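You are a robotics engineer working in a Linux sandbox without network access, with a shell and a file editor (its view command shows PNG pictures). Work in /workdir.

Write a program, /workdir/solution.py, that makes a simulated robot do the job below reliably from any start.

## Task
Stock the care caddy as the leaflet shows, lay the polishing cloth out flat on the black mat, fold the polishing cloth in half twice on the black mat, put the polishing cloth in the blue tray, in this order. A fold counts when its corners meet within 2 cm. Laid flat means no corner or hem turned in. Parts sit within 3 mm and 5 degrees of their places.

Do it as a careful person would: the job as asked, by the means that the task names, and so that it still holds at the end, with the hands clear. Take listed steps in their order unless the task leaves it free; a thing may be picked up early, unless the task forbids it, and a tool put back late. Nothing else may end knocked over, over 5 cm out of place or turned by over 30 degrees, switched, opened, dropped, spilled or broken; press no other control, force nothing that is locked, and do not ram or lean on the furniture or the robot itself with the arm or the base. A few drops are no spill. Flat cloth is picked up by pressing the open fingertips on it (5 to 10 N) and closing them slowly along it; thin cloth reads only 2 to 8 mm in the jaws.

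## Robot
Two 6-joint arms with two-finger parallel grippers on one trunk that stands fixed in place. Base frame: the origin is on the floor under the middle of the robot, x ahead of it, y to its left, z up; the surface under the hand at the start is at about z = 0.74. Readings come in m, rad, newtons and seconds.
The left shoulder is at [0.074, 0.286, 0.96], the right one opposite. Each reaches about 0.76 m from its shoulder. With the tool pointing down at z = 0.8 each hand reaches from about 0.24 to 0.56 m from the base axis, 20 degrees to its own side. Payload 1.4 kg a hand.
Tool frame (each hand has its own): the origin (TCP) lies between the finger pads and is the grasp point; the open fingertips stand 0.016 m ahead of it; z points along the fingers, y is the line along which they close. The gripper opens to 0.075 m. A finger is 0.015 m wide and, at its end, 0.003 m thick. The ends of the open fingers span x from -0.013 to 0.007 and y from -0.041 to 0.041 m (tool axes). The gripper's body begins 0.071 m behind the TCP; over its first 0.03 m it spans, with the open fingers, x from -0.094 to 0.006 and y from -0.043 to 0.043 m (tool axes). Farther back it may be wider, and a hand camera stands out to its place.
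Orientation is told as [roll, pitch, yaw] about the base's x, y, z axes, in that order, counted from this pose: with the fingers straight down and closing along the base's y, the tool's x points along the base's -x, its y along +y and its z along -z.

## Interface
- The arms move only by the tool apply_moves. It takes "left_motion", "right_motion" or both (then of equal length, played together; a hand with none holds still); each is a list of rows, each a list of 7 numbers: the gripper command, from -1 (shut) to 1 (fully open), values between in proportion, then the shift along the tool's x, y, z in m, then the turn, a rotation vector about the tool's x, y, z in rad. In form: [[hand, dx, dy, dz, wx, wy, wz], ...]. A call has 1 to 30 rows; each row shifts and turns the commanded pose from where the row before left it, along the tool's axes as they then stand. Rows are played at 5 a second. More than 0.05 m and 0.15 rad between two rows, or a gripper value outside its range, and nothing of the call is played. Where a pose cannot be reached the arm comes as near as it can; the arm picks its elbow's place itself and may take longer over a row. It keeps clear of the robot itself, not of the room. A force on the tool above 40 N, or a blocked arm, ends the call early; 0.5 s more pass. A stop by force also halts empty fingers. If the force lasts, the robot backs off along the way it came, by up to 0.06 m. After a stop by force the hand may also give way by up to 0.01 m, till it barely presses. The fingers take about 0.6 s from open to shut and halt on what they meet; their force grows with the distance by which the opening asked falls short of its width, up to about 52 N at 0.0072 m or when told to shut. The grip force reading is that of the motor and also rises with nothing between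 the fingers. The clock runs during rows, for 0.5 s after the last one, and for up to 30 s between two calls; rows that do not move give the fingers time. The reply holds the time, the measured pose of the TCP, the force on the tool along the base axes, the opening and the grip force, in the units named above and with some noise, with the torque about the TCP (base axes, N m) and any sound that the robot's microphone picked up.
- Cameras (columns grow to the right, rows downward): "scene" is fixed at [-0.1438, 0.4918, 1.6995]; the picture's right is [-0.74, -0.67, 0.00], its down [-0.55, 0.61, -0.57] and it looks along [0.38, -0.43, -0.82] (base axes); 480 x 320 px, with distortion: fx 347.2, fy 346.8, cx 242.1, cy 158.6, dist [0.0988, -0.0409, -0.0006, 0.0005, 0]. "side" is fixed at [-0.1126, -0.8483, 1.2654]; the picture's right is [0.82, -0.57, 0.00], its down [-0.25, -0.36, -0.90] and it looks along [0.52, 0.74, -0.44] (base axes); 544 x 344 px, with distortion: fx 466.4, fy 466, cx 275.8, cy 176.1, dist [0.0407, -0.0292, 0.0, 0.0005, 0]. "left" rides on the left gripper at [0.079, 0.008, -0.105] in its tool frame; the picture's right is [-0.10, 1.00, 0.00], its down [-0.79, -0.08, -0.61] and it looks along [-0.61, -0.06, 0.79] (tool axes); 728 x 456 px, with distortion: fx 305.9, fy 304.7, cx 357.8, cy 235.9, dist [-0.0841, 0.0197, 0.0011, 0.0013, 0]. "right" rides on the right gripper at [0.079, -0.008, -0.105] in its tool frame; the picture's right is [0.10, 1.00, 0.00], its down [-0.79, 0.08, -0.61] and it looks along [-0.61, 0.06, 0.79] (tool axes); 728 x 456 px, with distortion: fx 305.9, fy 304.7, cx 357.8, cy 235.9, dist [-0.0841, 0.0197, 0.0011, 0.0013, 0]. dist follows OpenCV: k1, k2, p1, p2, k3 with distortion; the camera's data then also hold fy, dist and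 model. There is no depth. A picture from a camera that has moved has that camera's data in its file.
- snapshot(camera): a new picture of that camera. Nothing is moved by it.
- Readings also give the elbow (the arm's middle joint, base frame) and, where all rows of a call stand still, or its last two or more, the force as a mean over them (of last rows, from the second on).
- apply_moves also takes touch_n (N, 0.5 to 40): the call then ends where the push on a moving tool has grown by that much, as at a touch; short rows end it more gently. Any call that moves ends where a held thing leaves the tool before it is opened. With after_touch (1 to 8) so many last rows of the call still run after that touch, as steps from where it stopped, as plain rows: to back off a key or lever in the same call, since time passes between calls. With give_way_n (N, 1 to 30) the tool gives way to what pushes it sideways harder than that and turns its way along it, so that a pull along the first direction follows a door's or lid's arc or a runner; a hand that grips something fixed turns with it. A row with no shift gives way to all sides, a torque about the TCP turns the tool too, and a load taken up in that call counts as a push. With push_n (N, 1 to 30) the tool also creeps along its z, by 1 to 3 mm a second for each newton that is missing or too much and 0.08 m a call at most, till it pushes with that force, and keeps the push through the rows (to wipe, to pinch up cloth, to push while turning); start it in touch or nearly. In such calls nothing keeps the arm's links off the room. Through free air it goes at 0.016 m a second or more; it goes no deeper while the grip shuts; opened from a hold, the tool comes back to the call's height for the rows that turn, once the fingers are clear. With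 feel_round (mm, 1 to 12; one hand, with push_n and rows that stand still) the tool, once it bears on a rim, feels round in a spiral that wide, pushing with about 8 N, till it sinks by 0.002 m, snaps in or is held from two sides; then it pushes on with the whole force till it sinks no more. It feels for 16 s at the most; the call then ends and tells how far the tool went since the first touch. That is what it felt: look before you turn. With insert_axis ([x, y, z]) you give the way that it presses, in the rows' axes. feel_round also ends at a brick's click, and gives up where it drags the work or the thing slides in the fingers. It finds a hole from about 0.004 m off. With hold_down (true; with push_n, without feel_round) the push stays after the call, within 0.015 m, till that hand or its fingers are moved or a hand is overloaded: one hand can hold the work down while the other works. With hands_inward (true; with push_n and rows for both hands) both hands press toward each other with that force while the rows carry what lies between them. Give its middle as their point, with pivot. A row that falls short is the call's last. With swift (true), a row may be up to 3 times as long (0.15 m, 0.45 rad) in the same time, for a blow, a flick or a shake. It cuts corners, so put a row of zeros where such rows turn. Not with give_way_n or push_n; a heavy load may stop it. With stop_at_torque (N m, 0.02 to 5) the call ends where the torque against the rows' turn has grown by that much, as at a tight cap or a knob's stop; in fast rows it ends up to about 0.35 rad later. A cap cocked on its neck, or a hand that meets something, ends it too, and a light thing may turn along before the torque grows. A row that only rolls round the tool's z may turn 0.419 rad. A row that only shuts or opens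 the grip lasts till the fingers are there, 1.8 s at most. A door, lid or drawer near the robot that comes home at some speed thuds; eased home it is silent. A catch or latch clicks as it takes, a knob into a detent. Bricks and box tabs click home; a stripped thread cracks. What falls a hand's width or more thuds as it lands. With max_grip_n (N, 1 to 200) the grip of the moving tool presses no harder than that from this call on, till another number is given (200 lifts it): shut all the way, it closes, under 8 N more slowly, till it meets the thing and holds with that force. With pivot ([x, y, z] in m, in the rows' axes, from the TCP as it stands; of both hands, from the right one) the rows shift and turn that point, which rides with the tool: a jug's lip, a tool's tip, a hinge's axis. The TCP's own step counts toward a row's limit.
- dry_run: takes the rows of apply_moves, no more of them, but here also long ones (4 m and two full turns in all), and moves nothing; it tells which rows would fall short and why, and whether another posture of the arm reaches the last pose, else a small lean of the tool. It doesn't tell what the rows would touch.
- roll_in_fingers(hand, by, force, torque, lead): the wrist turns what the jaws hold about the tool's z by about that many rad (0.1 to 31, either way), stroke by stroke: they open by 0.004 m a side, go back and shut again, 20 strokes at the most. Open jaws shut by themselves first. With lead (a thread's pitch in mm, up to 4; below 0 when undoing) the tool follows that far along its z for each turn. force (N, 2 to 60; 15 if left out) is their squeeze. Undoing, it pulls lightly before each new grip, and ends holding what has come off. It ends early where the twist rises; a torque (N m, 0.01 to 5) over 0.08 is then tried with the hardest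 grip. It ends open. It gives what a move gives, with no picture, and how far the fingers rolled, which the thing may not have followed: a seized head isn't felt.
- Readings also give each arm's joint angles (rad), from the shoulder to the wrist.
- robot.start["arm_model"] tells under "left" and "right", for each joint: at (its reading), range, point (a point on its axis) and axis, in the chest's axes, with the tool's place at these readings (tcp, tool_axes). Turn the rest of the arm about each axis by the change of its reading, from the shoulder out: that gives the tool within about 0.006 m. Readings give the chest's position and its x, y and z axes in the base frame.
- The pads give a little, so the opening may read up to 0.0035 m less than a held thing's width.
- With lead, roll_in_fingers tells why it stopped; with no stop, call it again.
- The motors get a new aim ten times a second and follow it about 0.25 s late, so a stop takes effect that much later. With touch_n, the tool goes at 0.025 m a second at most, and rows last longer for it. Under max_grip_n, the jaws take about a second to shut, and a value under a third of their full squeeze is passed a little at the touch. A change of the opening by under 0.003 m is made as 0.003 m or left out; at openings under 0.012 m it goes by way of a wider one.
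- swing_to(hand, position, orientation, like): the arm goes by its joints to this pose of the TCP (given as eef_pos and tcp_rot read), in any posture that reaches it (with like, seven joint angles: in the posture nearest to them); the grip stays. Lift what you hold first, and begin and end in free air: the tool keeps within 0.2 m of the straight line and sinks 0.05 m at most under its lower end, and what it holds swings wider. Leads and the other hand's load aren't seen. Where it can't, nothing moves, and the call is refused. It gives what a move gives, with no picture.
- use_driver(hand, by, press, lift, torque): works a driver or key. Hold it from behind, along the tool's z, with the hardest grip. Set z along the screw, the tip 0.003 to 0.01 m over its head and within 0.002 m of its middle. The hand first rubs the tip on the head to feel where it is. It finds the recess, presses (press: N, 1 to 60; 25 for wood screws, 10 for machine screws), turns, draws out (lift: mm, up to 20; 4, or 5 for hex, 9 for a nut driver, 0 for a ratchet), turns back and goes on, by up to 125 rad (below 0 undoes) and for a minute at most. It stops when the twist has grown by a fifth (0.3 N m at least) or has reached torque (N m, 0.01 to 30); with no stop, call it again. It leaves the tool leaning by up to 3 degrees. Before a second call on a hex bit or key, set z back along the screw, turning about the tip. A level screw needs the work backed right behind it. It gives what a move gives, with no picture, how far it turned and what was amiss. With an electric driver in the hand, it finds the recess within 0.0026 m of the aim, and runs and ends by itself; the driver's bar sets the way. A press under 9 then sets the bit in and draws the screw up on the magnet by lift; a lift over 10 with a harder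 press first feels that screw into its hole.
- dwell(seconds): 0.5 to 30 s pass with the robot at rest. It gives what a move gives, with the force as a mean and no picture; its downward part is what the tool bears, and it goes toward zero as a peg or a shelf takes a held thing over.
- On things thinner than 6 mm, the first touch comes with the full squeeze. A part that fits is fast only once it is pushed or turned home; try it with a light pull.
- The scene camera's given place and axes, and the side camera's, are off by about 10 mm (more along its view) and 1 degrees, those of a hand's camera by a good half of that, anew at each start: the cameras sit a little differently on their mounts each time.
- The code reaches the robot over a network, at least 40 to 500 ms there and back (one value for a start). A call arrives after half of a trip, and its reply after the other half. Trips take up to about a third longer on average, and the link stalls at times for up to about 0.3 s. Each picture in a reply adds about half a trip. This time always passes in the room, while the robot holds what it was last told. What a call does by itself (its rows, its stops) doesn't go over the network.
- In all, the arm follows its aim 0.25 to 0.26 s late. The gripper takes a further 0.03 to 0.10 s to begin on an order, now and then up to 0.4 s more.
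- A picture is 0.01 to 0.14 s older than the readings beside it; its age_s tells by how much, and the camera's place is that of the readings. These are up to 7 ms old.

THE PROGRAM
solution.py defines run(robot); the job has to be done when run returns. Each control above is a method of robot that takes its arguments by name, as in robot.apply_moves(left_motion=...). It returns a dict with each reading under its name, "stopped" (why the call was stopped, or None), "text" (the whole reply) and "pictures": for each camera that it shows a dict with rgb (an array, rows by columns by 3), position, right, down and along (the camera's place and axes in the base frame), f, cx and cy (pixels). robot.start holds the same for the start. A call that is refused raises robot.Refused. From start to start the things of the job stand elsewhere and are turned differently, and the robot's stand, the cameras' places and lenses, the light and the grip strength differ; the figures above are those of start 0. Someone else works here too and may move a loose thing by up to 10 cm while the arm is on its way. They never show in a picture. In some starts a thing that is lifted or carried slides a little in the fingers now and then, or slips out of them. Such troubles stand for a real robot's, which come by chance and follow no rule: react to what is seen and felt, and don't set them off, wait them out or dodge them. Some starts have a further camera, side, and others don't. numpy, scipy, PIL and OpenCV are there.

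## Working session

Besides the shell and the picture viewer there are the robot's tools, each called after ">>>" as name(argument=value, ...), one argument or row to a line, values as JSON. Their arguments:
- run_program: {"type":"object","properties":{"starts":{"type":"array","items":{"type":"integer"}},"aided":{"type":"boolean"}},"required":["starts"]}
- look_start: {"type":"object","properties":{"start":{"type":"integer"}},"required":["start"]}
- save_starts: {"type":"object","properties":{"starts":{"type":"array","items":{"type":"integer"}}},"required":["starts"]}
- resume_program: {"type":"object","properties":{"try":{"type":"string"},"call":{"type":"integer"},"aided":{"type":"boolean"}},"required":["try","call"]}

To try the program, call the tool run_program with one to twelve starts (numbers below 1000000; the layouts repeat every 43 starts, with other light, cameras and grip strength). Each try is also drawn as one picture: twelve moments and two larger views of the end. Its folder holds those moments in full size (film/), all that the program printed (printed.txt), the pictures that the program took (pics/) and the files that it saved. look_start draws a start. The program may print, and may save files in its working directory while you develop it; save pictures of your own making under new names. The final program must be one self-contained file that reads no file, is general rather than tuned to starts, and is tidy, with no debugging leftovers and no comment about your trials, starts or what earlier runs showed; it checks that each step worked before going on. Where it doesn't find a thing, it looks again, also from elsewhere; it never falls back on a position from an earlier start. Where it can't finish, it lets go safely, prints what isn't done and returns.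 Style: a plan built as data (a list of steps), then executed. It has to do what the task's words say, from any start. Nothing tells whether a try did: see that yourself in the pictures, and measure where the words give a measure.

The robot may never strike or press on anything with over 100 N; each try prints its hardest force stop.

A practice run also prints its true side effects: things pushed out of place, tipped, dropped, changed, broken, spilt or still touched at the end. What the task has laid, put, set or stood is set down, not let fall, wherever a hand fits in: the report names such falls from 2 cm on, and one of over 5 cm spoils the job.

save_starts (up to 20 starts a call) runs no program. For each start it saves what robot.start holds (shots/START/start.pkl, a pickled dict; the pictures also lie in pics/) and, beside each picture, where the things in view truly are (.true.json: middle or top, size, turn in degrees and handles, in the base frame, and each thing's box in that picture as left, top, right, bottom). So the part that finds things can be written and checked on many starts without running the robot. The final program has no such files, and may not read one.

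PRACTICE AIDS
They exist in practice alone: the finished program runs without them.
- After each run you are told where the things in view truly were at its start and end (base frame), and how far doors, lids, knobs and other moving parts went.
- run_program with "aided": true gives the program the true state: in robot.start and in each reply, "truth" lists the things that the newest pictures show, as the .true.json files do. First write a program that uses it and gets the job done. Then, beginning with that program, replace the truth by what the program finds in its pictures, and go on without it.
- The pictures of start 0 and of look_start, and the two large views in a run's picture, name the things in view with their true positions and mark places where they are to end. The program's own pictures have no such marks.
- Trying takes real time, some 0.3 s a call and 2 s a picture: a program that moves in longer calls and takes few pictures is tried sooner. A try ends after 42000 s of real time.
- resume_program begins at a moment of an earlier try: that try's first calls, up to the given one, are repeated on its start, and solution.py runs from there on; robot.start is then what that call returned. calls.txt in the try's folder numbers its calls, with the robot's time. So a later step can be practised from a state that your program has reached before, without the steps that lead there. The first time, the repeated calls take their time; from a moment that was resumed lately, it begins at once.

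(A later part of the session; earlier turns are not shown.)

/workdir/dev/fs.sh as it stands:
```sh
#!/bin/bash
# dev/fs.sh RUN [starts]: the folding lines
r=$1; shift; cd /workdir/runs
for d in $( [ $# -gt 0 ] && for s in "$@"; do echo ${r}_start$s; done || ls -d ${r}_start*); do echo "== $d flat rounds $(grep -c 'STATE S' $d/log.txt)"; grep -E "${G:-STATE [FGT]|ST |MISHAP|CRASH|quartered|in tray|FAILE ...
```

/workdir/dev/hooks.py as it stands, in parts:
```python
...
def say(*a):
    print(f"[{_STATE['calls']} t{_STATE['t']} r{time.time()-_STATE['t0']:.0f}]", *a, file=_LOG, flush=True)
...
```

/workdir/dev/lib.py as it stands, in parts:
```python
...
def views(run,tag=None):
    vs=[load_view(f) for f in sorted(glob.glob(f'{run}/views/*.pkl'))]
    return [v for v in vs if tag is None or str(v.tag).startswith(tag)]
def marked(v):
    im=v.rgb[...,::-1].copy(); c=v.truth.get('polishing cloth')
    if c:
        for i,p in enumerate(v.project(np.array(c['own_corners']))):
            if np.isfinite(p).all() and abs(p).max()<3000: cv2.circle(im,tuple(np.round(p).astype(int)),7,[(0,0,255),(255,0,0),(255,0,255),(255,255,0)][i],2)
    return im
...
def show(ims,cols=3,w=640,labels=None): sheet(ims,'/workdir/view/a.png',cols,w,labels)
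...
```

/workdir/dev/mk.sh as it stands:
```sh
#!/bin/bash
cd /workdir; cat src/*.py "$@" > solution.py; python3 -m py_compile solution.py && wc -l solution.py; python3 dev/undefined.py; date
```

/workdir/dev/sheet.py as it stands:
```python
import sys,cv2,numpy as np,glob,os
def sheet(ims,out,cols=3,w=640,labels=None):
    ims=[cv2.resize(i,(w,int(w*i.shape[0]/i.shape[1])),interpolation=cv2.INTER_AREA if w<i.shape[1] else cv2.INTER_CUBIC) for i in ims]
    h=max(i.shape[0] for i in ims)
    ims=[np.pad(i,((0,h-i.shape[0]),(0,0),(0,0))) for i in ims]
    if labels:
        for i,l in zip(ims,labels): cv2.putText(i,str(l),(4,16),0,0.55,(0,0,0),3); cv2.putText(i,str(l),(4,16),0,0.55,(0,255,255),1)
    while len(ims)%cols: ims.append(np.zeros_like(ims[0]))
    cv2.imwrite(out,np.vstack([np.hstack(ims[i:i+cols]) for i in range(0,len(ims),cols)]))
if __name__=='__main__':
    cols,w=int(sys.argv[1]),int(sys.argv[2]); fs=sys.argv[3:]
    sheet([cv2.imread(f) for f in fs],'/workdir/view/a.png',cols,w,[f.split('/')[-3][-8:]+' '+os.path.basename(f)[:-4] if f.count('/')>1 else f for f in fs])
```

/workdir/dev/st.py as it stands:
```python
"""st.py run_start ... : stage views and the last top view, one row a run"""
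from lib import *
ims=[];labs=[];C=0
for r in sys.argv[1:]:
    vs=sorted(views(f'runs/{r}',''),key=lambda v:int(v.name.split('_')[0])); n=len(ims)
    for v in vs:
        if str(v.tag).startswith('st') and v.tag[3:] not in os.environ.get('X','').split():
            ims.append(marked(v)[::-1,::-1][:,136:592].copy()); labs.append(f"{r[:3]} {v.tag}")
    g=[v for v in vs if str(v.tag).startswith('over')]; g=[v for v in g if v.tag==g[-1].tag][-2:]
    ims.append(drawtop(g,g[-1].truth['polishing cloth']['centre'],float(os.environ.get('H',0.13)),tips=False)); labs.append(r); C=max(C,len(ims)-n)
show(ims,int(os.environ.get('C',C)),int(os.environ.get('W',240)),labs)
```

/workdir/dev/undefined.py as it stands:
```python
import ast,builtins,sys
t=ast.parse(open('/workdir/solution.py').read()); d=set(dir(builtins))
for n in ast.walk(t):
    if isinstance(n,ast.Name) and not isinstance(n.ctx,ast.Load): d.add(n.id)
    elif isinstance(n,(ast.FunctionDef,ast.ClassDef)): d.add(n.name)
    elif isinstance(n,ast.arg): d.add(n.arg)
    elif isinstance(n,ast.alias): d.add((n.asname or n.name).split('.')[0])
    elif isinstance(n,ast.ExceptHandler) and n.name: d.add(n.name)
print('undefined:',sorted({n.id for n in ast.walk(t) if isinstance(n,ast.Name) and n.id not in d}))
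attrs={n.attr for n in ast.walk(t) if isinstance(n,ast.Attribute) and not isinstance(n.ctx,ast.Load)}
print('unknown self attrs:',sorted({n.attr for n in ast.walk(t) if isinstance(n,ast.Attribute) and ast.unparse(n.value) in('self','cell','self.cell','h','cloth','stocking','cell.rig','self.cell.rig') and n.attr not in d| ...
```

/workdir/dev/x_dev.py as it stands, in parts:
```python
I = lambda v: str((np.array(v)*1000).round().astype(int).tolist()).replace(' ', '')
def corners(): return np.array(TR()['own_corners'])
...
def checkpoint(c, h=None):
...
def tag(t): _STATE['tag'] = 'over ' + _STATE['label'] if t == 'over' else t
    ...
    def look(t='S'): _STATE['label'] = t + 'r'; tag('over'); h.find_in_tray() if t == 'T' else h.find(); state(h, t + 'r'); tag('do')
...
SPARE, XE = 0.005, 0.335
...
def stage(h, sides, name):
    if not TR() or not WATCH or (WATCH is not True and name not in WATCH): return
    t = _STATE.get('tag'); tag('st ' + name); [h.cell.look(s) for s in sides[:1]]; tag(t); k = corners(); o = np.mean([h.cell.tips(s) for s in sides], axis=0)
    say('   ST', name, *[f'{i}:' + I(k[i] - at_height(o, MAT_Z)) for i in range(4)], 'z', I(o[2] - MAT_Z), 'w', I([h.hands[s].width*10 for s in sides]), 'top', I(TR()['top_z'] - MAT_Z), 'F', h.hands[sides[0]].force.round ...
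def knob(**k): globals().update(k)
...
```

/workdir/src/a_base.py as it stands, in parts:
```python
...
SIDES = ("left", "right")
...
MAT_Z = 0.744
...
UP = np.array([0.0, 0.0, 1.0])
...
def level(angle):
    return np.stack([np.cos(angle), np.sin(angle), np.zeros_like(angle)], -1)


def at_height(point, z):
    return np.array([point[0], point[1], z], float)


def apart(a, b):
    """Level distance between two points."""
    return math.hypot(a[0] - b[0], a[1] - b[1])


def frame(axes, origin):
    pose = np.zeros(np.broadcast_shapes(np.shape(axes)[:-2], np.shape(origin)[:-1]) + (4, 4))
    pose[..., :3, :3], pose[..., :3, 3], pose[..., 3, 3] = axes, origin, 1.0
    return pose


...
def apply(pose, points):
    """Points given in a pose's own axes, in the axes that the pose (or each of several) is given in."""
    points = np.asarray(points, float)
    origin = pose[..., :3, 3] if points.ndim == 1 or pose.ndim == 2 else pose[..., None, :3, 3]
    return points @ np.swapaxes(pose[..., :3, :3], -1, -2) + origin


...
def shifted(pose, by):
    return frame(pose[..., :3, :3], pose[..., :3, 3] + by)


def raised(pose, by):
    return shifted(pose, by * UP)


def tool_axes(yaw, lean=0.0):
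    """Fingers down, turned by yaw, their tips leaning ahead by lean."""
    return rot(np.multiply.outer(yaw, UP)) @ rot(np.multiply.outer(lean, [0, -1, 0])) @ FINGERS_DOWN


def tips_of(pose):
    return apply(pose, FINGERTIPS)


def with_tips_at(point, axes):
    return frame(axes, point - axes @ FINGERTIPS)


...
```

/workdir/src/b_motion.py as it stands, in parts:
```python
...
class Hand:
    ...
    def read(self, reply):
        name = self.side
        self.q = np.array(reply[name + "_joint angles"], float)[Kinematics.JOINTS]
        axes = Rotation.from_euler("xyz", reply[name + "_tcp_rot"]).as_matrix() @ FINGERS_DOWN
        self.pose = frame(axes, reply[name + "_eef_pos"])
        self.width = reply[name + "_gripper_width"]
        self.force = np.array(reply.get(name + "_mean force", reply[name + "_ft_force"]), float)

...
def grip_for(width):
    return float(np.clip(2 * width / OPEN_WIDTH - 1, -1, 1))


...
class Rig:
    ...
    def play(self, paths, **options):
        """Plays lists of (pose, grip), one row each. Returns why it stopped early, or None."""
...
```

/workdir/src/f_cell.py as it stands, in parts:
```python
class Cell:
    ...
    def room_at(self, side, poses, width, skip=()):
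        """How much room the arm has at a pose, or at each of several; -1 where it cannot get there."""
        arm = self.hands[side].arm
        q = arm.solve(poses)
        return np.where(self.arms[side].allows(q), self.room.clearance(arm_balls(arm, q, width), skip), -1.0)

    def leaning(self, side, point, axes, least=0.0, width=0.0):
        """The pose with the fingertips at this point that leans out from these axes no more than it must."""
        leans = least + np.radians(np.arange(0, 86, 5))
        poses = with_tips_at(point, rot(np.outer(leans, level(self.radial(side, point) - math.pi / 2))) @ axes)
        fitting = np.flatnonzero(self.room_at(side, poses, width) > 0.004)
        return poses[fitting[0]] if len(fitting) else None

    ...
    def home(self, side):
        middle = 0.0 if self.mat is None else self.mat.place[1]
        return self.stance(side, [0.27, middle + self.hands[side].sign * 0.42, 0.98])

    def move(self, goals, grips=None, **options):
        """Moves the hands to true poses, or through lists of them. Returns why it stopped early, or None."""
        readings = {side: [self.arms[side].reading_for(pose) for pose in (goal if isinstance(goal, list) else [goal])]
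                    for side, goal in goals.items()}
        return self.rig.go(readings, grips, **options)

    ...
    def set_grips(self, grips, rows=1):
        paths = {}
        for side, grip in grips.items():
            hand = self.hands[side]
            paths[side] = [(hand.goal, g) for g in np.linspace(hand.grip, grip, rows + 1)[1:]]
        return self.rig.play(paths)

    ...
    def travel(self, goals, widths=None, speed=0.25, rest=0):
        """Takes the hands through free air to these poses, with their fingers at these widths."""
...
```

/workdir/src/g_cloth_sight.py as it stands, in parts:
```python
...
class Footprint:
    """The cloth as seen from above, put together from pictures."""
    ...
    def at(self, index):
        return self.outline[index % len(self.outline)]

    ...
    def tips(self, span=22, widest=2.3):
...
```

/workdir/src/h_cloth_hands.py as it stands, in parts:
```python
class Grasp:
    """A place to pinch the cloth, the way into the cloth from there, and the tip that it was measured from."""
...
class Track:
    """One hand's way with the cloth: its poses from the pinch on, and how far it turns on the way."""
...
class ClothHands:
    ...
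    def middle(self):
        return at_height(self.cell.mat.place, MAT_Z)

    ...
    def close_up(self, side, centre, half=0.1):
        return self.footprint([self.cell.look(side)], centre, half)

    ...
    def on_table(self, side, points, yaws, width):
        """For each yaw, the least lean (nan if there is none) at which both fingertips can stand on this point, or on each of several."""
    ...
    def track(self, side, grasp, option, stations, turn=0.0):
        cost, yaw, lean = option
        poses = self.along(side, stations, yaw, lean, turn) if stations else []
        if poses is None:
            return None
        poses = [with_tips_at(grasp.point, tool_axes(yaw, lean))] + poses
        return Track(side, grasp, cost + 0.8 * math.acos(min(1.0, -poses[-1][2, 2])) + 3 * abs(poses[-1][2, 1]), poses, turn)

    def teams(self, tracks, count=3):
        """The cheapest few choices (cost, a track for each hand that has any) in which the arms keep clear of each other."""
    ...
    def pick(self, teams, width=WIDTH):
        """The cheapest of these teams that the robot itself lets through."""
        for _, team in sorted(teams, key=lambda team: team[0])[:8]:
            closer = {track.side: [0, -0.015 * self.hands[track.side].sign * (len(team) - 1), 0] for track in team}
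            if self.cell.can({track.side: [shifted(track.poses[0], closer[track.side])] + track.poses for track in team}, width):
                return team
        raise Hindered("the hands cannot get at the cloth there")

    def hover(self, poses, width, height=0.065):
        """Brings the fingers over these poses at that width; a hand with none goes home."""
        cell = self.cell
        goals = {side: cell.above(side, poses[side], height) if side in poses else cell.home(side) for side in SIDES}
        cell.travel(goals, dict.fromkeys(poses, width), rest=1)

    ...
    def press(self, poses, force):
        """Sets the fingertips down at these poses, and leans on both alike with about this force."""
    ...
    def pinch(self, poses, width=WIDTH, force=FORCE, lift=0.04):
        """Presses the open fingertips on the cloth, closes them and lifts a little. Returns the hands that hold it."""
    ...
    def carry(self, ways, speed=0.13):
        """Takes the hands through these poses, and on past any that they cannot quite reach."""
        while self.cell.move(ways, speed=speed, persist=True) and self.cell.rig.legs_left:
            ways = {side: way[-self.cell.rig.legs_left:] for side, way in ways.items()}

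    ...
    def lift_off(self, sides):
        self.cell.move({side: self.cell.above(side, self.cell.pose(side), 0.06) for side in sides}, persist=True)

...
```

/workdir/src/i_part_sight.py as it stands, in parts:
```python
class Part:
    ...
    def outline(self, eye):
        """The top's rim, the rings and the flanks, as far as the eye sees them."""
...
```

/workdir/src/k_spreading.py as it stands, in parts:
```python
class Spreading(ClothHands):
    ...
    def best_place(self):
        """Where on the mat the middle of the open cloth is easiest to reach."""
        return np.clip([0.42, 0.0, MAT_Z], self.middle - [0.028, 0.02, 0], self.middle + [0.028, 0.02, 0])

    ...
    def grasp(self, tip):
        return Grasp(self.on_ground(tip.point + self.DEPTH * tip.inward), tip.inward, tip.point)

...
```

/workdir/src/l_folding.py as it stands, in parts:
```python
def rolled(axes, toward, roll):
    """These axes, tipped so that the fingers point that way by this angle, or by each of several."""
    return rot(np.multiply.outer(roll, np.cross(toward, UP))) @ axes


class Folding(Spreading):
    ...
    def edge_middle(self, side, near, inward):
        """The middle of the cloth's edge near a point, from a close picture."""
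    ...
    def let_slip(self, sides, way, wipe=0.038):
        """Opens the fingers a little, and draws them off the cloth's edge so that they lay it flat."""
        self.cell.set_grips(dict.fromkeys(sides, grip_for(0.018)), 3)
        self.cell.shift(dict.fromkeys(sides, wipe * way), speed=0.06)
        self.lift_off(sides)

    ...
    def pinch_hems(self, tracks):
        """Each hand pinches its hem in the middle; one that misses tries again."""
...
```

View /workdir/view/a.png

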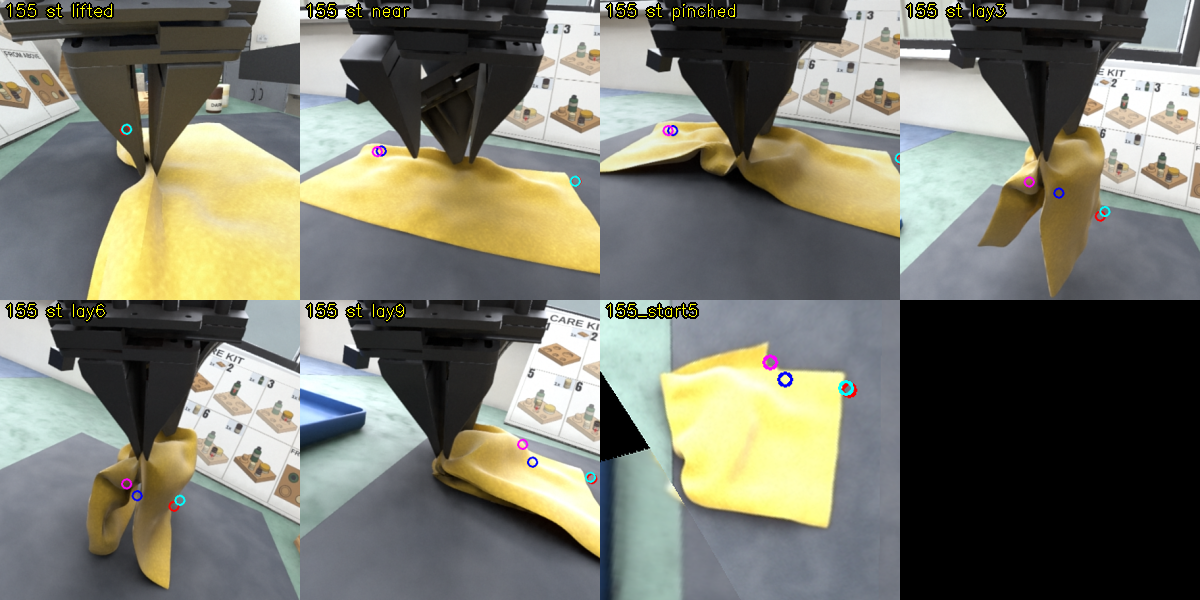

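```bash
cd /workdir; grep -n "FINGER" src/a_base.py src/c_view.py | head -12; python3 - <<'E'
p='dev/x_a.py'; s=open(p).read()
s+='''
def f1r(h, spare=5, xe=0.47, rolls=(0.2, 0.4, 0.4, 0.35, 0.3, 0.2), back=0.195):
    cell, quad = h.cell, h.quad; knob(SPARE=-spare/1000)
    def tracks(side, hem):
        sign = h.hands[side].sign; inward = level(quad.yaw - sign*math.pi/2); point = at_height(hem + h.HEM_INSET*inward, MAT_Z)
        end = np.array([xe, h.best_place()[1] + sign*(apart(point, quad.middle) + 0.005), MAT_Z])
        stations = [(point + rise*UP, quad.yaw, 0.0) for rise in (0.07, 0.13, 0.18)] + [(end + [-min(b, back), 0, rise], 0.0, r) for (b, rise, _), r in zip(h.LAYING, rolls)]
        out = []
        for askew, lean in itertools.product((0.0, 0.2, 0.4), (0.15, 0.27, 0.0)):
            turn = -sign*(math.pi/2 - askew); first = with_tips_at(point, tool_axes(quad.yaw + turn, lean))
            if cell.room_at(side, first, h.HEM_WIDTH) > 0.002:
                poses = [cell.leaning(side, spot, rolled(tool_axes(yaw + turn, lean), level(math.pi), roll), width=0.01) for spot, yaw, roll in stations]
                if not any(pose is None for pose in poses): out.append(Track(side, Grasp(point, inward), 3*askew + abs(lean - 0.15), [first] + poses))
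        return out
    team = h.pick(h.teams({side: tracks(side, quad.corners[h.HEMS[side]].mean(axis=0)) for side in SIDES}, 8))
    say('   z', *[I([p[0, 2]/10 for p in t.poses]) for t in team])
    h.pinch_hems(team)
    spare = (apart(*[cell.tips(side) for side in SIDES]) - apart(*[track.grasp.point for track in team]))/2
    h.carry({track.side: [shifted(pose, -spare*track.grasp.inward) for pose in track.poses[1:]] for track in team})
    h.let_slip(SIDES, level(0.0))
def farp(h, W=38, inset=16, roll=48):
    cell, quad, R = h.cell, h.quad, math.radians; W, inset = W/1000, inset/1000
    ahead, left = level(quad.yaw), level(quad.yaw + math.pi/2); far = at_height(quad.corners[1:3].mean(axis=0), MAT_Z)
    lean = h.on_table('left', far - inset*ahead, [quad.yaw], W)[0]; axes = tool_axes(quad.yaw, lean)
    h.hover({'left': with_tips_at(far - 0.03*ahead, axes)}, W, 0.11)
    new = h.edge_middle('left', far, -ahead); say('   middle', I(new - far), 'lean', round(math.degrees(lean)))
    h.pinch({'left': with_tips_at(new - inset*ahead, axes)}, W, 7.0, 0.018); stage(h, ['left'], 'far')
    cell.move({'left': with_tips_at(cell.tips('left'), rolled(tool_axes(quad.yaw), -left, R(roll)))}, speed=0.1, rest=1)
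    h.mem = {}; checkpoint(cell, h); say('CK')
def strip(h, rl=25, W=38, depth=11, F=7.0):
    cell, quad, R = h.cell, h.quad, math.radians; W = W/1000
    ahead = level(quad.yaw); near = at_height(quad.corners[[0, 3]].mean(axis=0), MAT_Z); axes = tool_axes(quad.yaw, R(rl))
    cell.move({'right': [with_tips_at(near + d, axes) for d in ([0, -0.14, 0.14], [0, 0, 0.07])]}, {'right': grip_for(W)}, rest=1, by_joints=True)
    tag('st near'); new = h.edge_middle('right', near, ahead); say('   middle', I(new - near)); tag('do')
    pose = with_tips_at(new + depth/1000*ahead, axes); hand = h.hands['right']
    h.press({'right': pose}, F); stage(h, ['right'], 'pressed')
    cell.rig.play({'right': [(hand.goal, g) for g in [grip_for(w) for w in np.linspace(W, 0.006, 5)] + [-1.0]]})
    cell.move({'right': raised(pose, 0.02)}, {'right': -1.0}, speed=0.12, persist=True); stage(h, ['right'], 'pinched')
'''
open(p,'w').write(s)
E
echo "156 118_start5 123 look();f1r(h);look('F');farp(h);strip(h);checkpoint(c,h);lay2(h,stops=(3,),rolls=(0,0),end=0.14);look('G')" >> dev/resume.txt; dev/mk.sh dev/hooks.py dev/x_dev.py dev/x_a.py
```

```text
src/a_base.py:18:FINGERTIPS = np.array([0.002, 0.0, 0.016])
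src/a_base.py:19:FINGERS_DOWN = np.diag([-1.0, 1.0, -1.0])
src/a_base.py:98:    return rot(np.multiply.outer(yaw, UP)) @ rot(np.multiply.outer(lean, [0, -1, 0])) @ FINGERS_DOWN
src/a_base.py:102:    return apply(pose, FINGERTIPS)
src/a_base.py:106:    return frame(axes, point - axes @ FINGERTIPS)
src/c_view.py:144:FINGER_TIP = np.array([[0.007, 0.0, 0.016], [0.007, 0.002, 0.016], [0.007, 0.0065, -0.011],
src/c_view.py:146:FINGER_ROOT = np.array([[0.007, 0.0, -0.011], [0.007, 0.0065, -0.011], [-0.025, 0.0, -0.011], [-0.025, 0.0065, -0.011],
src/c_view.py:159:    solids = [finger_points(shape, width, sign) for shape in (FINGER_TIP, FINGER_ROOT) for sign in (-1, 1)]
3000 solution.py
undefined: []
unknown self attrs: ['__dict__']
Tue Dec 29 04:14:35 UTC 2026
```

>>> resume_program(
  try="118_start5",
  call=123,
  aided=true,
)

```text
start 5: the program ran to its end; ended at 349 s after 58 calls; force stops 0; side effects: none; picture: runs/156_start5/film.png
truly, at the start (base frame, m): floor oil bottle middle [0.219, -0.456, 0.79], turned -174.0 degrees; beeswax jar middle [0.288, -0.432, 0.76], turned 9.0 degrees; felt buffer middle [0.3, -0.551, 0.764], turned -9.0 degrees; light stain pot middle [0.24, -0.352, 0.763], turned -49.0 degrees; dark stain pot middle [0.279, -0.297, 0.763], turned -172.0 degrees; polishing cloth middle [0.47, 0.301, 0.76], its own corners [[0.431, 0.285, 0.741], [0.487, 0.192, 0.741], [0.421, 0.252, 0.747], [0.538, 0.385, 0.743]], 22% lying open; black mat top [0.353, -0.07, 0.744], turned -90.0 degrees; tray top [0.283, 0.285, 0.744], turned -92.0 degrees; care caddy middle [0.423, -0.395, 0.753], turned -90.0 degrees; blue tray middle [0.283, 0.285, 0.75], turned -92.0 degrees; leaflet middle [0.679, -0.193, 0.873], turned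 -100.0 degrees
truly, at the end (base frame, m): floor oil bottle middle [0.219, -0.456, 0.79], turned -174.0 degrees; beeswax jar middle [0.288, -0.432, 0.76], turned 9.0 degrees; felt buffer middle [0.3, -0.551, 0.764], turned -9.0 degrees; light stain pot middle [0.24, -0.352, 0.763], turned -49.0 degrees; dark stain pot middle [0.279, -0.297, 0.763], turned -172.0 degrees; polishing cloth middle [0.444, -0.005, 0.763], its own corners [[0.384, -0.045, 0.76], [0.424, -0.019, 0.745], [0.424, -0.056, 0.759], [0.418, -0.087, 0.745]], 23% lying open; black mat top [0.353, -0.07, 0.744], turned -90.0 degrees; tray top [0.283, 0.285, 0.744], turned -92.0 degrees; blue tray middle [0.283, 0.285, 0.75], turned -92.0 degrees; care caddy middle [0.423, -0.395, 0.753], turned -90.0 degrees
```

```bash
cd /workdir; cut -c1-260 runs/156_start5/log.txt; X="measure aim" C=4 W=300 H=0.14 ./py dev/st.py 156_start5
```

```text
[126 t233.6 r7] STATE Sr open 0.99 area 0.0807 sides [286,285,279,281] fill 0.969 dent 3 yaw -1 off [7,-1] miss [0,3,1,2] blunt [2,4,3,2] true [-13,7,9,-6] z [1,1,1,1]
[127 t233.6 r9]    z [0,0,0,0,-20,-39,-39,-34,-29,-20] [0,0,0,0,-20,-39,-39,-34,-29,-20]
[145 t283.0 r234] STATE Fr open 0.51 area 0.0420 sides [143,287,146,292] fill 0.959 dent 2 yaw -1 box [148,295] mat 1 MEET {21:17,30:11} z [3,3,14,1] xy [[-84,-139],[-65,143],[-78,138],[-84,-150]]
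[147 t289.2 r243]    middle [1,-1,0] lean 24
[157 t304.3 r356]    ST far 0:[-115,-136,3] 1:[-88,142,3] 2:[-103,141,13] 3:[-116,-147,1] z 10 w [18] top 24 F [ 2. -1. -0.]
[158 t308.0 r378] CK
[160 t312.2 r404]    middle [11,2,0]
[168 t322.9 r468]    ST pressed 0:[-16,-128,3] 1:[12,142,3] 2:[-3,140,14] 3:[-15,-144,2] z 7 w [379] top 29 F [-3. -0.  7.]
[171 t327.9 r505]    ST pinched 0:[-29,-107,3] 1:[14,144,3] 2:[1,142,15] 3:[-30,-124,1] z 17 w [0] top 34 F [ 0.  0. -1.]
[171 t327.9 r505]    hands [104,3,-5]
[171 t327.9 r505]     left [0, 0, 0, 0, 0, 0, 0, 0, 0]
[171 t327.9 r505]     right [0, 0, 0, 0, 0, 0, 0, 0, 0]
[173 t331.4 r528]    ST lay3 0:[33,22,21] 1:[68,34,10] 2:[65,26,16] 3:[51,-46,1] z 175 w [0] top 180 F [ 0. -0. -0.]
[175 t336.3 r565]    ST lay9 0:[17,-119,17] 1:[56,-93,1] 2:[57,-131,15] 3:[52,-160,1] z 13 w [0] top 51 F [-1. -2.  1.]
[181 t347.3 r600] STATE Gr open 0.23 area 0.0184 sides [135,94,143,191] fill 0.730 dent 35 yaw -33 box [153,165] mat 1 at [[-28,7,16],[12,33,1],[12,-4,15],[6,-35,1]] MAX 68 xy 68
[181 t347.3 r600] END
```

View /workdir/view/a.png

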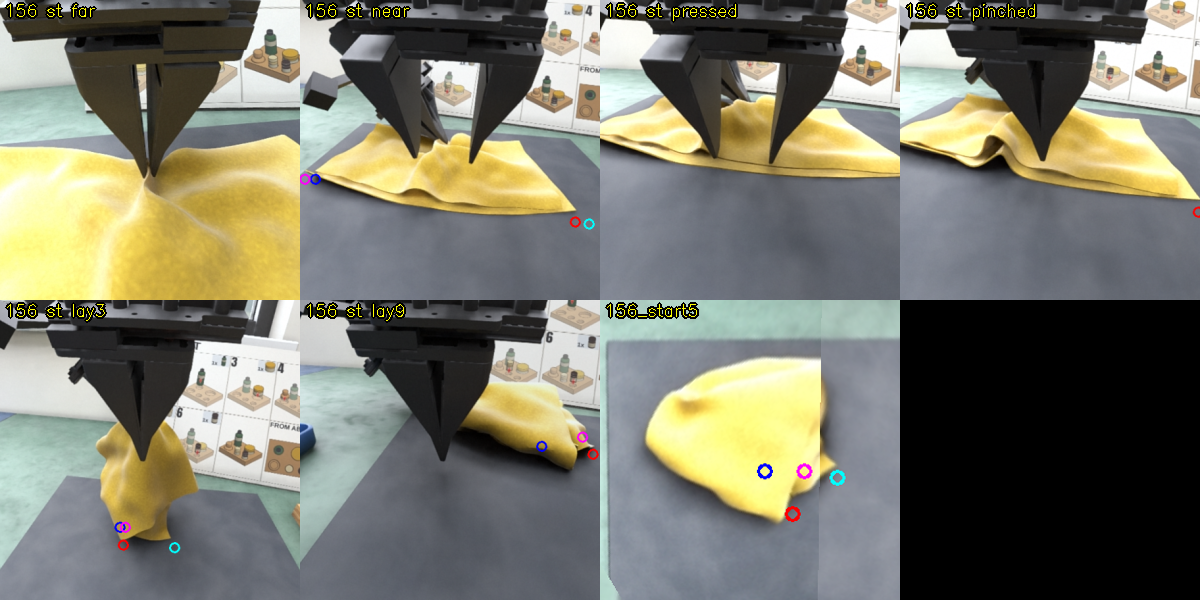

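```bash
cd /workdir; grep -ln "def arch2" dev/*.py; grep -h "def arch2" -A26 dev/*.py | cut -c1-250; cut -c1-200 runs/141_start5/log.txt; C=6 W=250 H=0.16 ./py dev/st.py 141_start5
```

```text
dev/x_k.py
def arch2(h, inset=0.06, beside=0.047, W=0.062, W2=0.045, F=19.0, lean=0.6, jaws=0.03, deep=0.018, clear=0.002, short=0.024, ahead_by=0.0, turn=True):
    cell, quad = h.cell, h.quad
    ahead, inward = level(quad.yaw), level(quad.yaw - math.pi/2); r = h.EDGE_ROLL
    last = h.tilted(at_height(quad.corners[1], MAT_Z) - beside*ahead - short*inward + 0.014*UP, inward, -0.35)
    goal = h.sight_corner(1, shifted(last, 0.03*ahead))
    lift = (jaws/2 + 0.003)*(math.sin(r)*UP + math.cos(r)*inward)
    def at(edge, depth, rise): return facing(edge + lift + depth*inward + rise*UP, inward, r)
    edge = at_height(quad.corners[2], MAT_Z) - beside*ahead
    spot = with_tips_at(edge + inset*inward, tool_axes(heading(-inward), lean))
    cell.travel({'left': at(edge, -0.04, 0.06), 'right': cell.above('right', spot, 0.1)}, {'left': 0.07, 'right': W}, rest=1)
    seen = {}
    for s in SIDES:
        c = h.close_up(s, quad.corners[2], 0.12).corner(quad.corners[2], quad.inwards[2], 0.038); say('   corner', s, None if c is None else I(c - quad.corners[2]))
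        seen[s] = at_height(quad.corners[2] if c is None else c, MAT_Z) - beside*ahead
    edge = seen['left']; spot = with_tips_at(seen['right'] + inset*inward, spot[:3, :3]); k0 = corners()
    h.ROUNDS = 3; h.press({'right': spot}, F); h.ROUNDS = 2; stage(h, ['right'], 'press')
    cell.set_grips({'right': grip_for(W2)}, 4); stage(h, ['right'], 'hump'); say('   moved', I(corners() - k0))
    cell.move({'left': [at(edge, -0.03, 0.03), at(edge, -0.015, clear + 0.002)]}, {'left': grip_for(jaws)}, speed=0.12, rest=1)
    cell.rig.trim(['left']); stage(h, ['left'], 'before')
    cell.move({'left': at(edge, deep, clear)}, speed=0.06, rest=1); stage(h, ['left'], 'under')
    cell.set_grips({'right': grip_for(W)}, 3)
    cell.move({'right': [raised(spot, 0.01), cell.above('right', spot, 0.07)]}, speed=0.1); stage(h, ['left'], 'freed'); say('   moved', I(corners() - k0))
    if ahead_by: cell.shift({'left': ahead_by*ahead}, speed=0.05)
    cell.set_grips({'left': -1.0}, 6); stage(h, ['left'], 'shut')
    cell.travel({'right': cell.home('right')})
    if not turn or not h.holds('left'): return
    start, end, way = edge + ahead_by*ahead, goal - (beside - ahead_by)*ahead - short*inward + 0.014*UP, []
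[158 t280.7 r8] STATE Fr open 0.5 area 0.0421 sides [146,289,142,290] fill 0.983 dent 1 yaw -0 box [146,293] mat 1 MEET {21:10,30:4} z [7,1,2,9]
[160 t286.8 r14]    corner 1 [-4,-2,0]
[162 t293.2 r23]    corner left [3,2,0]
[163 t293.2 r25]    corner right [-1,11,0]
[171 t305.0 r94]    ST press 0:[33,-241,6] 1:[34,46,1] 2:[28,48,2] 3:[37,-240,8] z 7 w [617] top 11 F [-3. -4. 13.]
[173 t309.0 r127]    ST hump 0:[27,-243,6] 1:[41,40,1] 2:[31,43,4] 3:[31,-242,8] z 7 w [448] top 16 F [-2. -3. 12.]
[173 t309.0 r127]    moved [[16,32,-1],[19,31,0],[19,32,2],[16,33,-1]]
[176 t312.9 r162]    ST before 0:[41,-268,6] 1:[55,15,1] 2:[45,18,4] 3:[45,-267,8] z 19 w [295] top 16 F [ 0. -0.  0.]
[178 t315.4 r183]    ST under 0:[42,-237,6] 1:[56,46,1] 2:[45,48,4] 3:[46,-236,8] z 18 w [295] top 16 F [0. 1. 2.]
[181 t319.7 r217]    ST freed 0:[48,-240,6] 1:[25,10,1] 2:[22,3,3] 3:[52,-239,8] z 17 w [295] top 38 F [-0.  0.  0.]
[181 t319.7 r217]    moved [[22,28,-1],[-12,-6,0],[-5,-15,1],[22,29,-1]]
[183 t324.1 r238]    ST shut 0:[49,-239,6] 1:[26,11,1] 2:[22,3,3] 3:[53,-238,8] z 16 w [0] top 38 F [-0.  0.  0.]
[187 t334.7 r261] STATE Gr open 0.47 area 0.0389 sides [147,249,148,290] fill 0.879 dent 8 yaw 4 box [156,284] mat 1 MEET {21:10,30:4} z [6,1,3,8]
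[187 t334.7 r261] END
```

View /workdir/view/a.png

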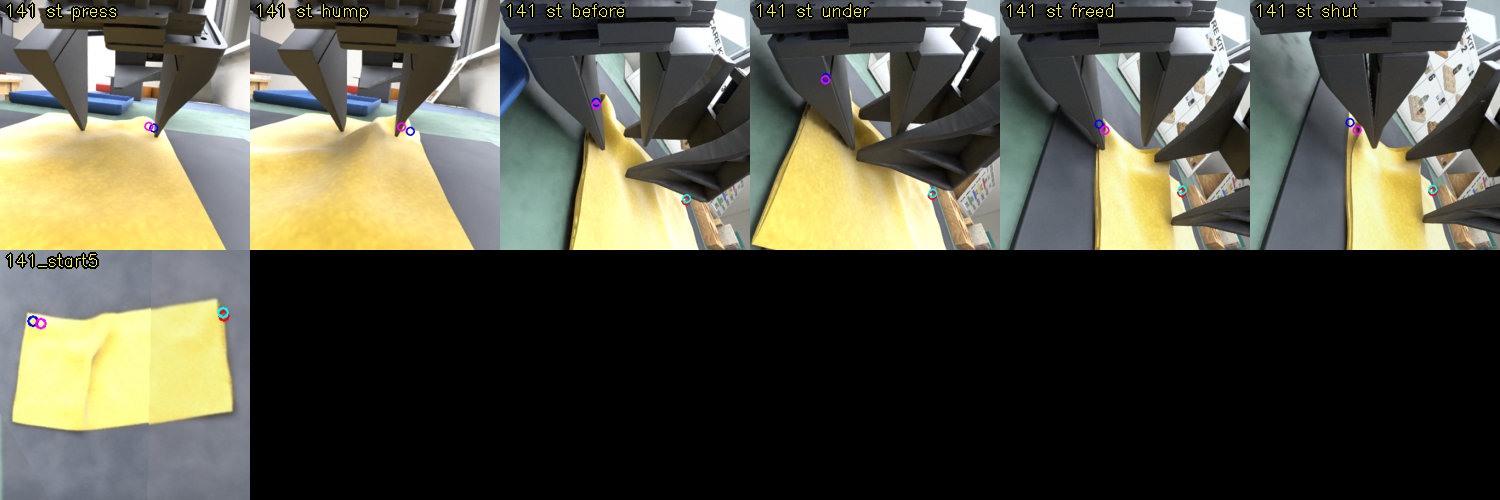

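```bash
cd /workdir; cat >> dev/x_a.py <<'E'
def ruck(h, side='right', W=46, inset=8, high=70, on=15, low=22, op=40):
    cell, quad = h.cell, h.quad; W = W/1000
    ahead = level(quad.yaw); near = at_height(quad.corners[[0, 3]].mean(axis=0), MAT_Z); axes = tool_axes(quad.yaw, h.on_table(side, near + 0.01*ahead, [quad.yaw], W)[0])
    h.hover({side: with_tips_at(near + 0.015*ahead, axes)}, W, 0.11)
    near = h.edge_middle(side, near, ahead); p = near + inset/1000*ahead
    h.pinch({side: with_tips_at(p, axes)}, W, 7.0, 0.02)
    cell.move({side: with_tips_at(p + high/1000*UP + on/1000*ahead, axes)}, speed=0.1, rest=1, persist=True); stage(h, [side], 'high')
    cell.move({side: with_tips_at(p + low/1000*UP, axes)}, speed=0.1, rest=1, persist=True)
    cell.set_grips({side: grip_for(op/1000)}, 3); h.lift_off([side]); stage(h, [side], 'left')
    h.mem = dict(near=near); checkpoint(cell, h); say('CK')
def onruck(h, side='right', at=75, W=55, hold=True):
    cell, quad = h.cell, h.quad; W = W/1000; ahead, left = level(quad.yaw), level(quad.yaw + math.pi/2)
    p = h.mem['near'] + at/1000*ahead; axes = tool_axes(quad.yaw, h.on_table(side, p, [quad.yaw], W)[0])
    h.hover({side: with_tips_at(p - 0.02*ahead, axes)}, W, 0.11)
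    tag('st ruck'); cloth = h.close_up(side, p, 0.2); off = cloth.outline[cloth.free] - p; band = np.abs(off @ ahead) < 0.025; a = off[band] @ left
    ends = np.median(a[a > 0]), np.median(a[a < 0]); say('   ends', I(ends)); p = p + np.mean(ends)*left
    h.pinch({side: with_tips_at(p, axes)}, W, 7.0, 0.04); stage(h, [side], 'pinched')
def lay1(h, side='right', back=0.19, end=0.13, roll=0.6, stops=(3, 6)):
    cell = h.cell; P = cell.pose(side); T = tips_of(P); Y = level(math.pi/2); dy = h.middle[1] + end - T[1]
    st = [(at_height(T, MAT_Z + z), 0) for z in (0.07, 0.13, 0.165)] + [(at_height(T + (dy - min(b, back))*Y, MAT_Z + min(z*0.93, 0.165)), r*roll/0.7) for b, z, r in h.LAYING]
    way = [cell.leaning(side, p, rolled(P[:3, :3], -Y, r), width=0.01) for p, r in st]
    for a, b in itertools.pairwise([0, *stops, 9]): h.carry({side: way[a:b]}); stage(h, [side], f'lay{b}')
    h.let_slip([side], Y)
E
echo "157 153_start5 146 look('F');ruck(h);onruck(h);lay1(h,roll=0.4);look('G')" >> dev/resume.txt; dev/mk.sh dev/hooks.py dev/x_dev.py dev/x_a.py
```

```text
3023 solution.py
undefined: []
unknown self attrs: ['__dict__']
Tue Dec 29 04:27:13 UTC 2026
```

>>> resume_program(
  try="153_start5",
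  call=146,
  aided=true,
)

```text
start 5: the program ran to its end; ended at 351 s after 39 calls; force stops 0; side effects: none; picture: runs/157_start5/film.png
truly, at the start (base frame, m): floor oil bottle middle [0.219, -0.456, 0.79], turned -174.0 degrees; beeswax jar middle [0.288, -0.432, 0.76], turned 9.0 degrees; felt buffer middle [0.3, -0.551, 0.764], turned -9.0 degrees; light stain pot middle [0.24, -0.352, 0.763], turned -49.0 degrees; dark stain pot middle [0.279, -0.297, 0.763], turned -172.0 degrees; polishing cloth middle [0.47, 0.301, 0.76], its own corners [[0.431, 0.285, 0.741], [0.487, 0.192, 0.741], [0.421, 0.252, 0.747], [0.538, 0.385, 0.743]], 22% lying open; black mat top [0.353, -0.07, 0.744], turned -90.0 degrees; tray top [0.283, 0.285, 0.744], turned -92.0 degrees; care caddy middle [0.423, -0.395, 0.753], turned -90.0 degrees; blue tray middle [0.283, 0.285, 0.75], turned -92.0 degrees; leaflet middle [0.679, -0.193, 0.873], turned -100.0 degrees
truly, at the end (base frame, m): floor oil bottle middle [0.219, -0.456, 0.79], turned -174.0 degrees; beeswax jar middle [0.288, -0.432, 0.76], turned 9.0 degrees; felt buffer middle [0.3, -0.551, 0.764], turned -9.0 degrees; light stain pot middle [0.24, -0.352, 0.763], turned -49.0 degrees; dark stain pot middle [0.279, -0.297, 0.763], turned -172.0 degrees; polishing cloth middle [0.375, 0.018, 0.751], its own corners [[0.455, -0.046, 0.748], [0.434, -0.048, 0.747], [0.443, -0.025, 0.745], [0.47, -0.016, 0.745]], 28% lying open; black mat top [0.353, -0.07, 0.744], turned -90.0 degrees; tray top [0.283, 0.285, 0.744], turned -92.0 degrees; blue tray middle [0.283, 0.285, 0.75], turned -92.0 degrees; care caddy middle [0.423, -0.395, 0.753], turned -90.0 degrees
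```

```bash
cd /workdir; cut -c1-260 runs/157_start5/log.txt; X="measure aim" C=4 W=300 H=0.14 ./py dev/st.py 157_start5
```

```text
[149 t273.9 r9] STATE Fr open 0.52 area 0.0424 sides [146,290,143,290] fill 0.979 dent 1 yaw -0 box [148,292] mat 1 MEET {21:9,30:2} z [7,1,3,9] xy [[53,-148],[63,137],[54,137],[52,-149]]
[159 t297.1 r141]    ST high 0:[69,-144,5] 1:[89,128,1] 2:[82,129,2] 3:[68,-145,7] z 66 w [21] top 75 F [ 0.  0. -1.]
[163 t303.2 r189]    ST left 0:[82,-145,6] 1:[106,130,1] 2:[98,131,2] 3:[81,-146,7] z 80 w [400] top 34 F [ 0. -0. -0.]
[163 t303.2 r189] CK
[165 t305.5 r193]    ends [130,-130]
[173 t319.2 r309]    ST pinched 0:[27,-122,8] 1:[48,107,1] 2:[40,103,3] 3:[33,-112,10] z 36 w [27] top 67 F [-0.  1. -1.]
[175 t322.4 r335]    ST lay3 0:[59,-16,31] 1:[39,5,26] 2:[36,26,39] 3:[76,0,68] z 159 w [27] top 188 F [ 1. -1. -0.]
[177 t326.1 r363]    ST lay6 0:[70,-55,6] 1:[49,-57,1] 2:[39,-30,10] 3:[79,-15,19] z 104 w [25] top 135 F [ 0.  0. -0.]
[179 t329.4 r385]    ST lay9 0:[58,-130,2] 1:[36,-129,3] 2:[48,-107,4] 3:[76,-97,1] z 17 w [25] top 52 F [-2. -3.  2.]
[185 t348.9 r483] STATE Gr open 0.28 area 0.0221 sides [147,144,149,162] fill 0.889 dent 11 yaw 14 box [157,159] mat 1 at [[5,-12,4],[-17,-14,3],[-8,9,1],[19,18,1]] MAX 48 xy 48
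[185 t348.9 r483] END
```

View /workdir/view/a.png

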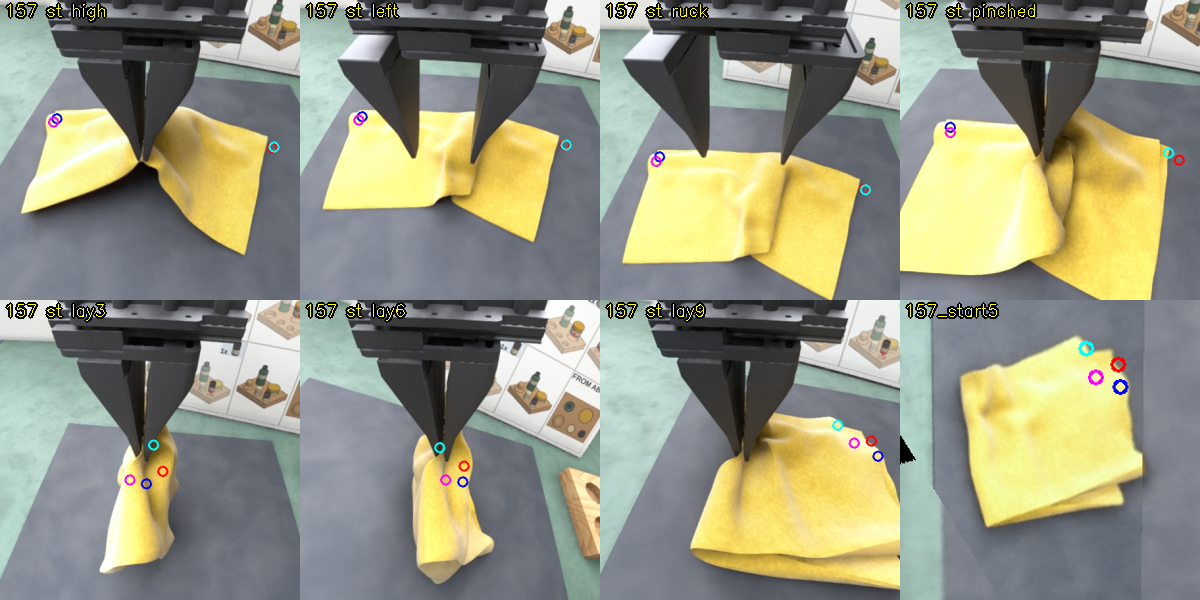

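```bash
cd /workdir; cat > dev/g3.py <<'E'
"""g3.py RUN tag starts... : one stage of several starts, large"""
from lib import *
ims=[];labs=[]
for s in sys.argv[3:]:
    vs=sorted(views(f'runs/{sys.argv[1]}_start{s}',''),key=lambda v:int(v.name.split('_')[0]))
    for t in sys.argv[2].split(','):
      for v in [v for v in vs if str(v.tag)=='st '+t][:int(os.environ.get('N',1))]:
        x0,x1,y0,y1=[int(a) for a in os.environ.get('B','136 592 0 456').split()]
        ims.append(marked(v)[::-1,::-1][y0:y1,x0:x1].copy()); labs.append(f"{s} {t}")
show(ims,int(os.environ.get('C',5)),int(os.environ.get('W',300)),labs)
E
./py dev/g3.py 151 lifted 13 15 17 18 19 2 20 21 22 7; G="ST (pinched|taken)" dev/fs.sh 151 | cut -c1-150 | grep -v "w \[[0-9]*,"
```

```text
== 151_start1 flat rounds 15
== 151_start11 flat rounds 8
== 151_start13 flat rounds 11
[316] ST taken 0:[17,26,46] 1:[24,10,20] 2:[32,-237,1] 3:[31,-231,7] z 30 w [21] top 54
== 151_start15 flat rounds 9
[225] ST taken 0:[29,-234,5] 1:[11,33,42] 2:[23,27,36] 3:[27,-237,3] z 32 w [25] top 53
== 151_start17 flat rounds 9
[226] ST taken 0:[9,-238,1] 1:[1,-232,3] 2:[5,26,44] 3:[-5,43,17] z 30 w [19] top 61
== 151_start18 flat rounds 10
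[245] ST taken 0:[19,-240,2] 1:[17,-247,1] 2:[14,22,32] 3:[2,-24,30] z 29 w [20] top 55
== 151_start19 flat rounds 16
[159] ST taken 0:[34,23,39] 1:[23,29,47] 2:[49,-239,3] 3:[50,-238,2] z 29 w [25] top 51
== 151_start2 flat rounds 9
[239] ST taken 0:[27,32,1] 1:[38,-243,10] 2:[41,-250,14] 3:[24,12,38] z 31 w [17] top 38
== 151_start20 flat rounds 13
[202] ST taken 0:[28,16,43] 1:[11,32,43] 2:[33,-232,1] 3:[31,-235,1] z 27 w [86] top 49
== 151_start21 flat rounds 9
[215] ST taken 0:[28,11,42] 1:[23,8,42] 2:[34,-256,8] 3:[34,-257,1] z 33 w [27] top 52
== 151_start22 flat rounds 13
== 151_start7 flat rounds 6
[187] ST taken 0:[29,-251,3] 1:[25,-252,1] 2:[29,29,1] 3:[26,19,40] z 30 w [18] top 53
```

View /workdir/view/a.png

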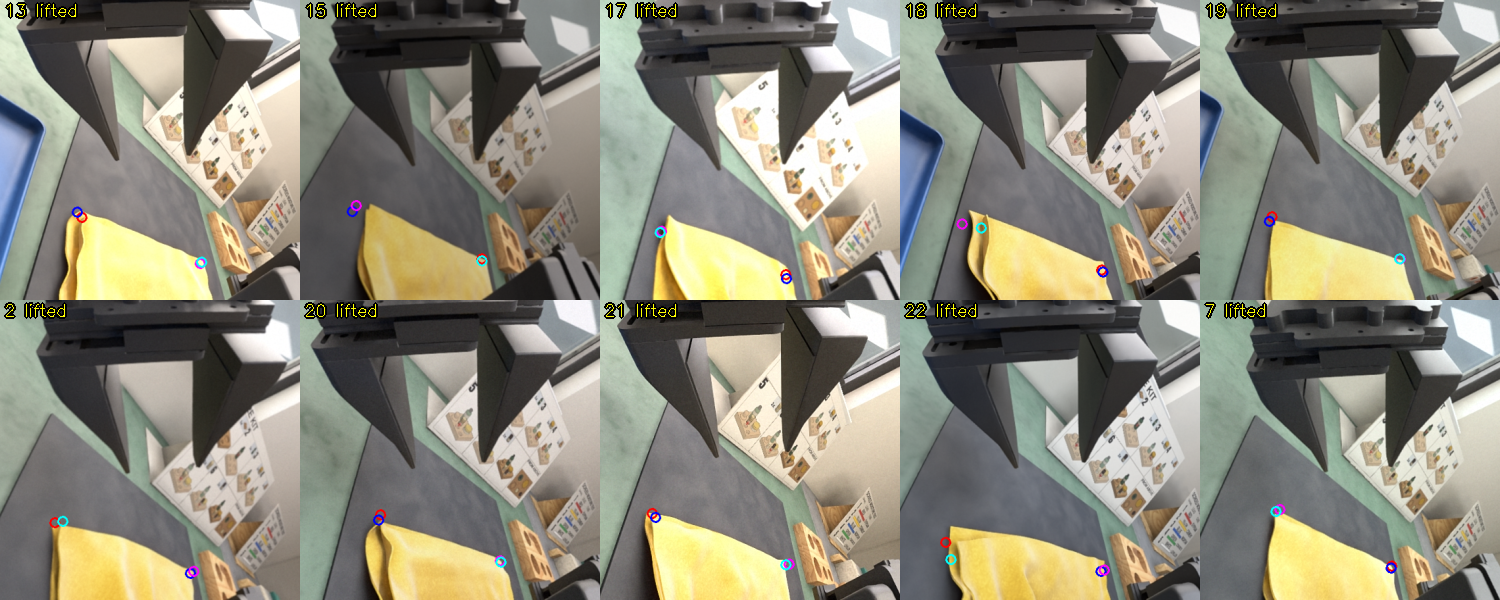

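```bash
cd /workdir; cat >> dev/x_a.py <<'E'
HEEL = np.array([0.007, 0, 0.016])
def farstrip(h, lean=28, W=38, depth=5, F=7.0, roll=48, after=8):
    cell, quad, R = h.cell, h.quad, math.radians; W = W/1000; hand = h.hands['left']
    ahead, left = level(quad.yaw), level(quad.yaw + math.pi/2); far = at_height(quad.corners[1:3].mean(axis=0), MAT_Z); axes = tool_axes(quad.yaw, R(lean))
    def heel(p): return frame(axes, p - axes @ HEEL)
    cell.travel({'left': heel(far - 0.04*ahead + 0.09*UP), 'right': cell.home('right')}, {'left': W}, rest=1)
    new = h.edge_middle('left', far, -ahead); say('   middle', I(new - far)); far = new
    cell.move({'left': [heel(far + 0.008*ahead + z*UP) for z in (0.03, 0.008)]}, speed=0.12, rest=1)
    cell.rig.play({'left': [(hand.goal, hand.grip)]*4}, push_n=2.0)
    tag('st touched'); view = cell.look('left'); tag('do'); at = apply(cell.pose('left'), HEEL)
    cloth = Footprint([view], at, 0.06, at[2] + 0.0012, step=0.0005); off = cloth.outline[cloth.free] - at; sel = (np.abs(off @ left) < 0.035) & (np.abs(off @ ahead) < 0.035)
    slope, x = np.polyfit(off[sel] @ left, off[sel] @ ahead, 1); say('   touch', I(at - far), 'edge', I(x), 'slope', round(slope, 3), 'F', hand.force)
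    far = far + ((at - far) @ ahead + x)*ahead; far[2] = at[2]
    pose = heel(far - depth/1000*ahead)
    cell.move({'left': heel(at + 0.008*UP)}, speed=0.1)
    h.press({'left': pose}, F); stage(h, ['left'], 'pressed'); say('   at', I(apply(cell.pose('left'), HEEL) - far))
    cell.rig.play({'left': [(hand.goal, g) for g in [grip_for(w) for w in np.linspace(W, 0.006, 5)] + [-1.0]]})
    cell.move({'left': raised(pose, 0.018)}, {'left': -1.0}, speed=0.12, persist=True); stage(h, ['left'], 'far')
    cell.move({'left': with_tips_at(cell.tips('left'), rolled(tool_axes(quad.yaw, R(after)), -left, R(roll)))}, speed=0.1, rest=1)
    h.mem = {}; checkpoint(cell, h); say('CK')
E
echo "158 153_start5 146 look('F');farstrip(h);nearp(h,ry=0,rl=22,inset=10);checkpoint(c,h);lay2(h,stops=(3,),rolls=(0,0.2),end=0.14);look('G')" >> dev/resume.txt; dev/mk.sh dev/hooks.py dev/x_dev.py dev/x_a.py
```

```text
3043 solution.py
undefined: []
unknown self attrs: ['__dict__']
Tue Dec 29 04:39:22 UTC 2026
```

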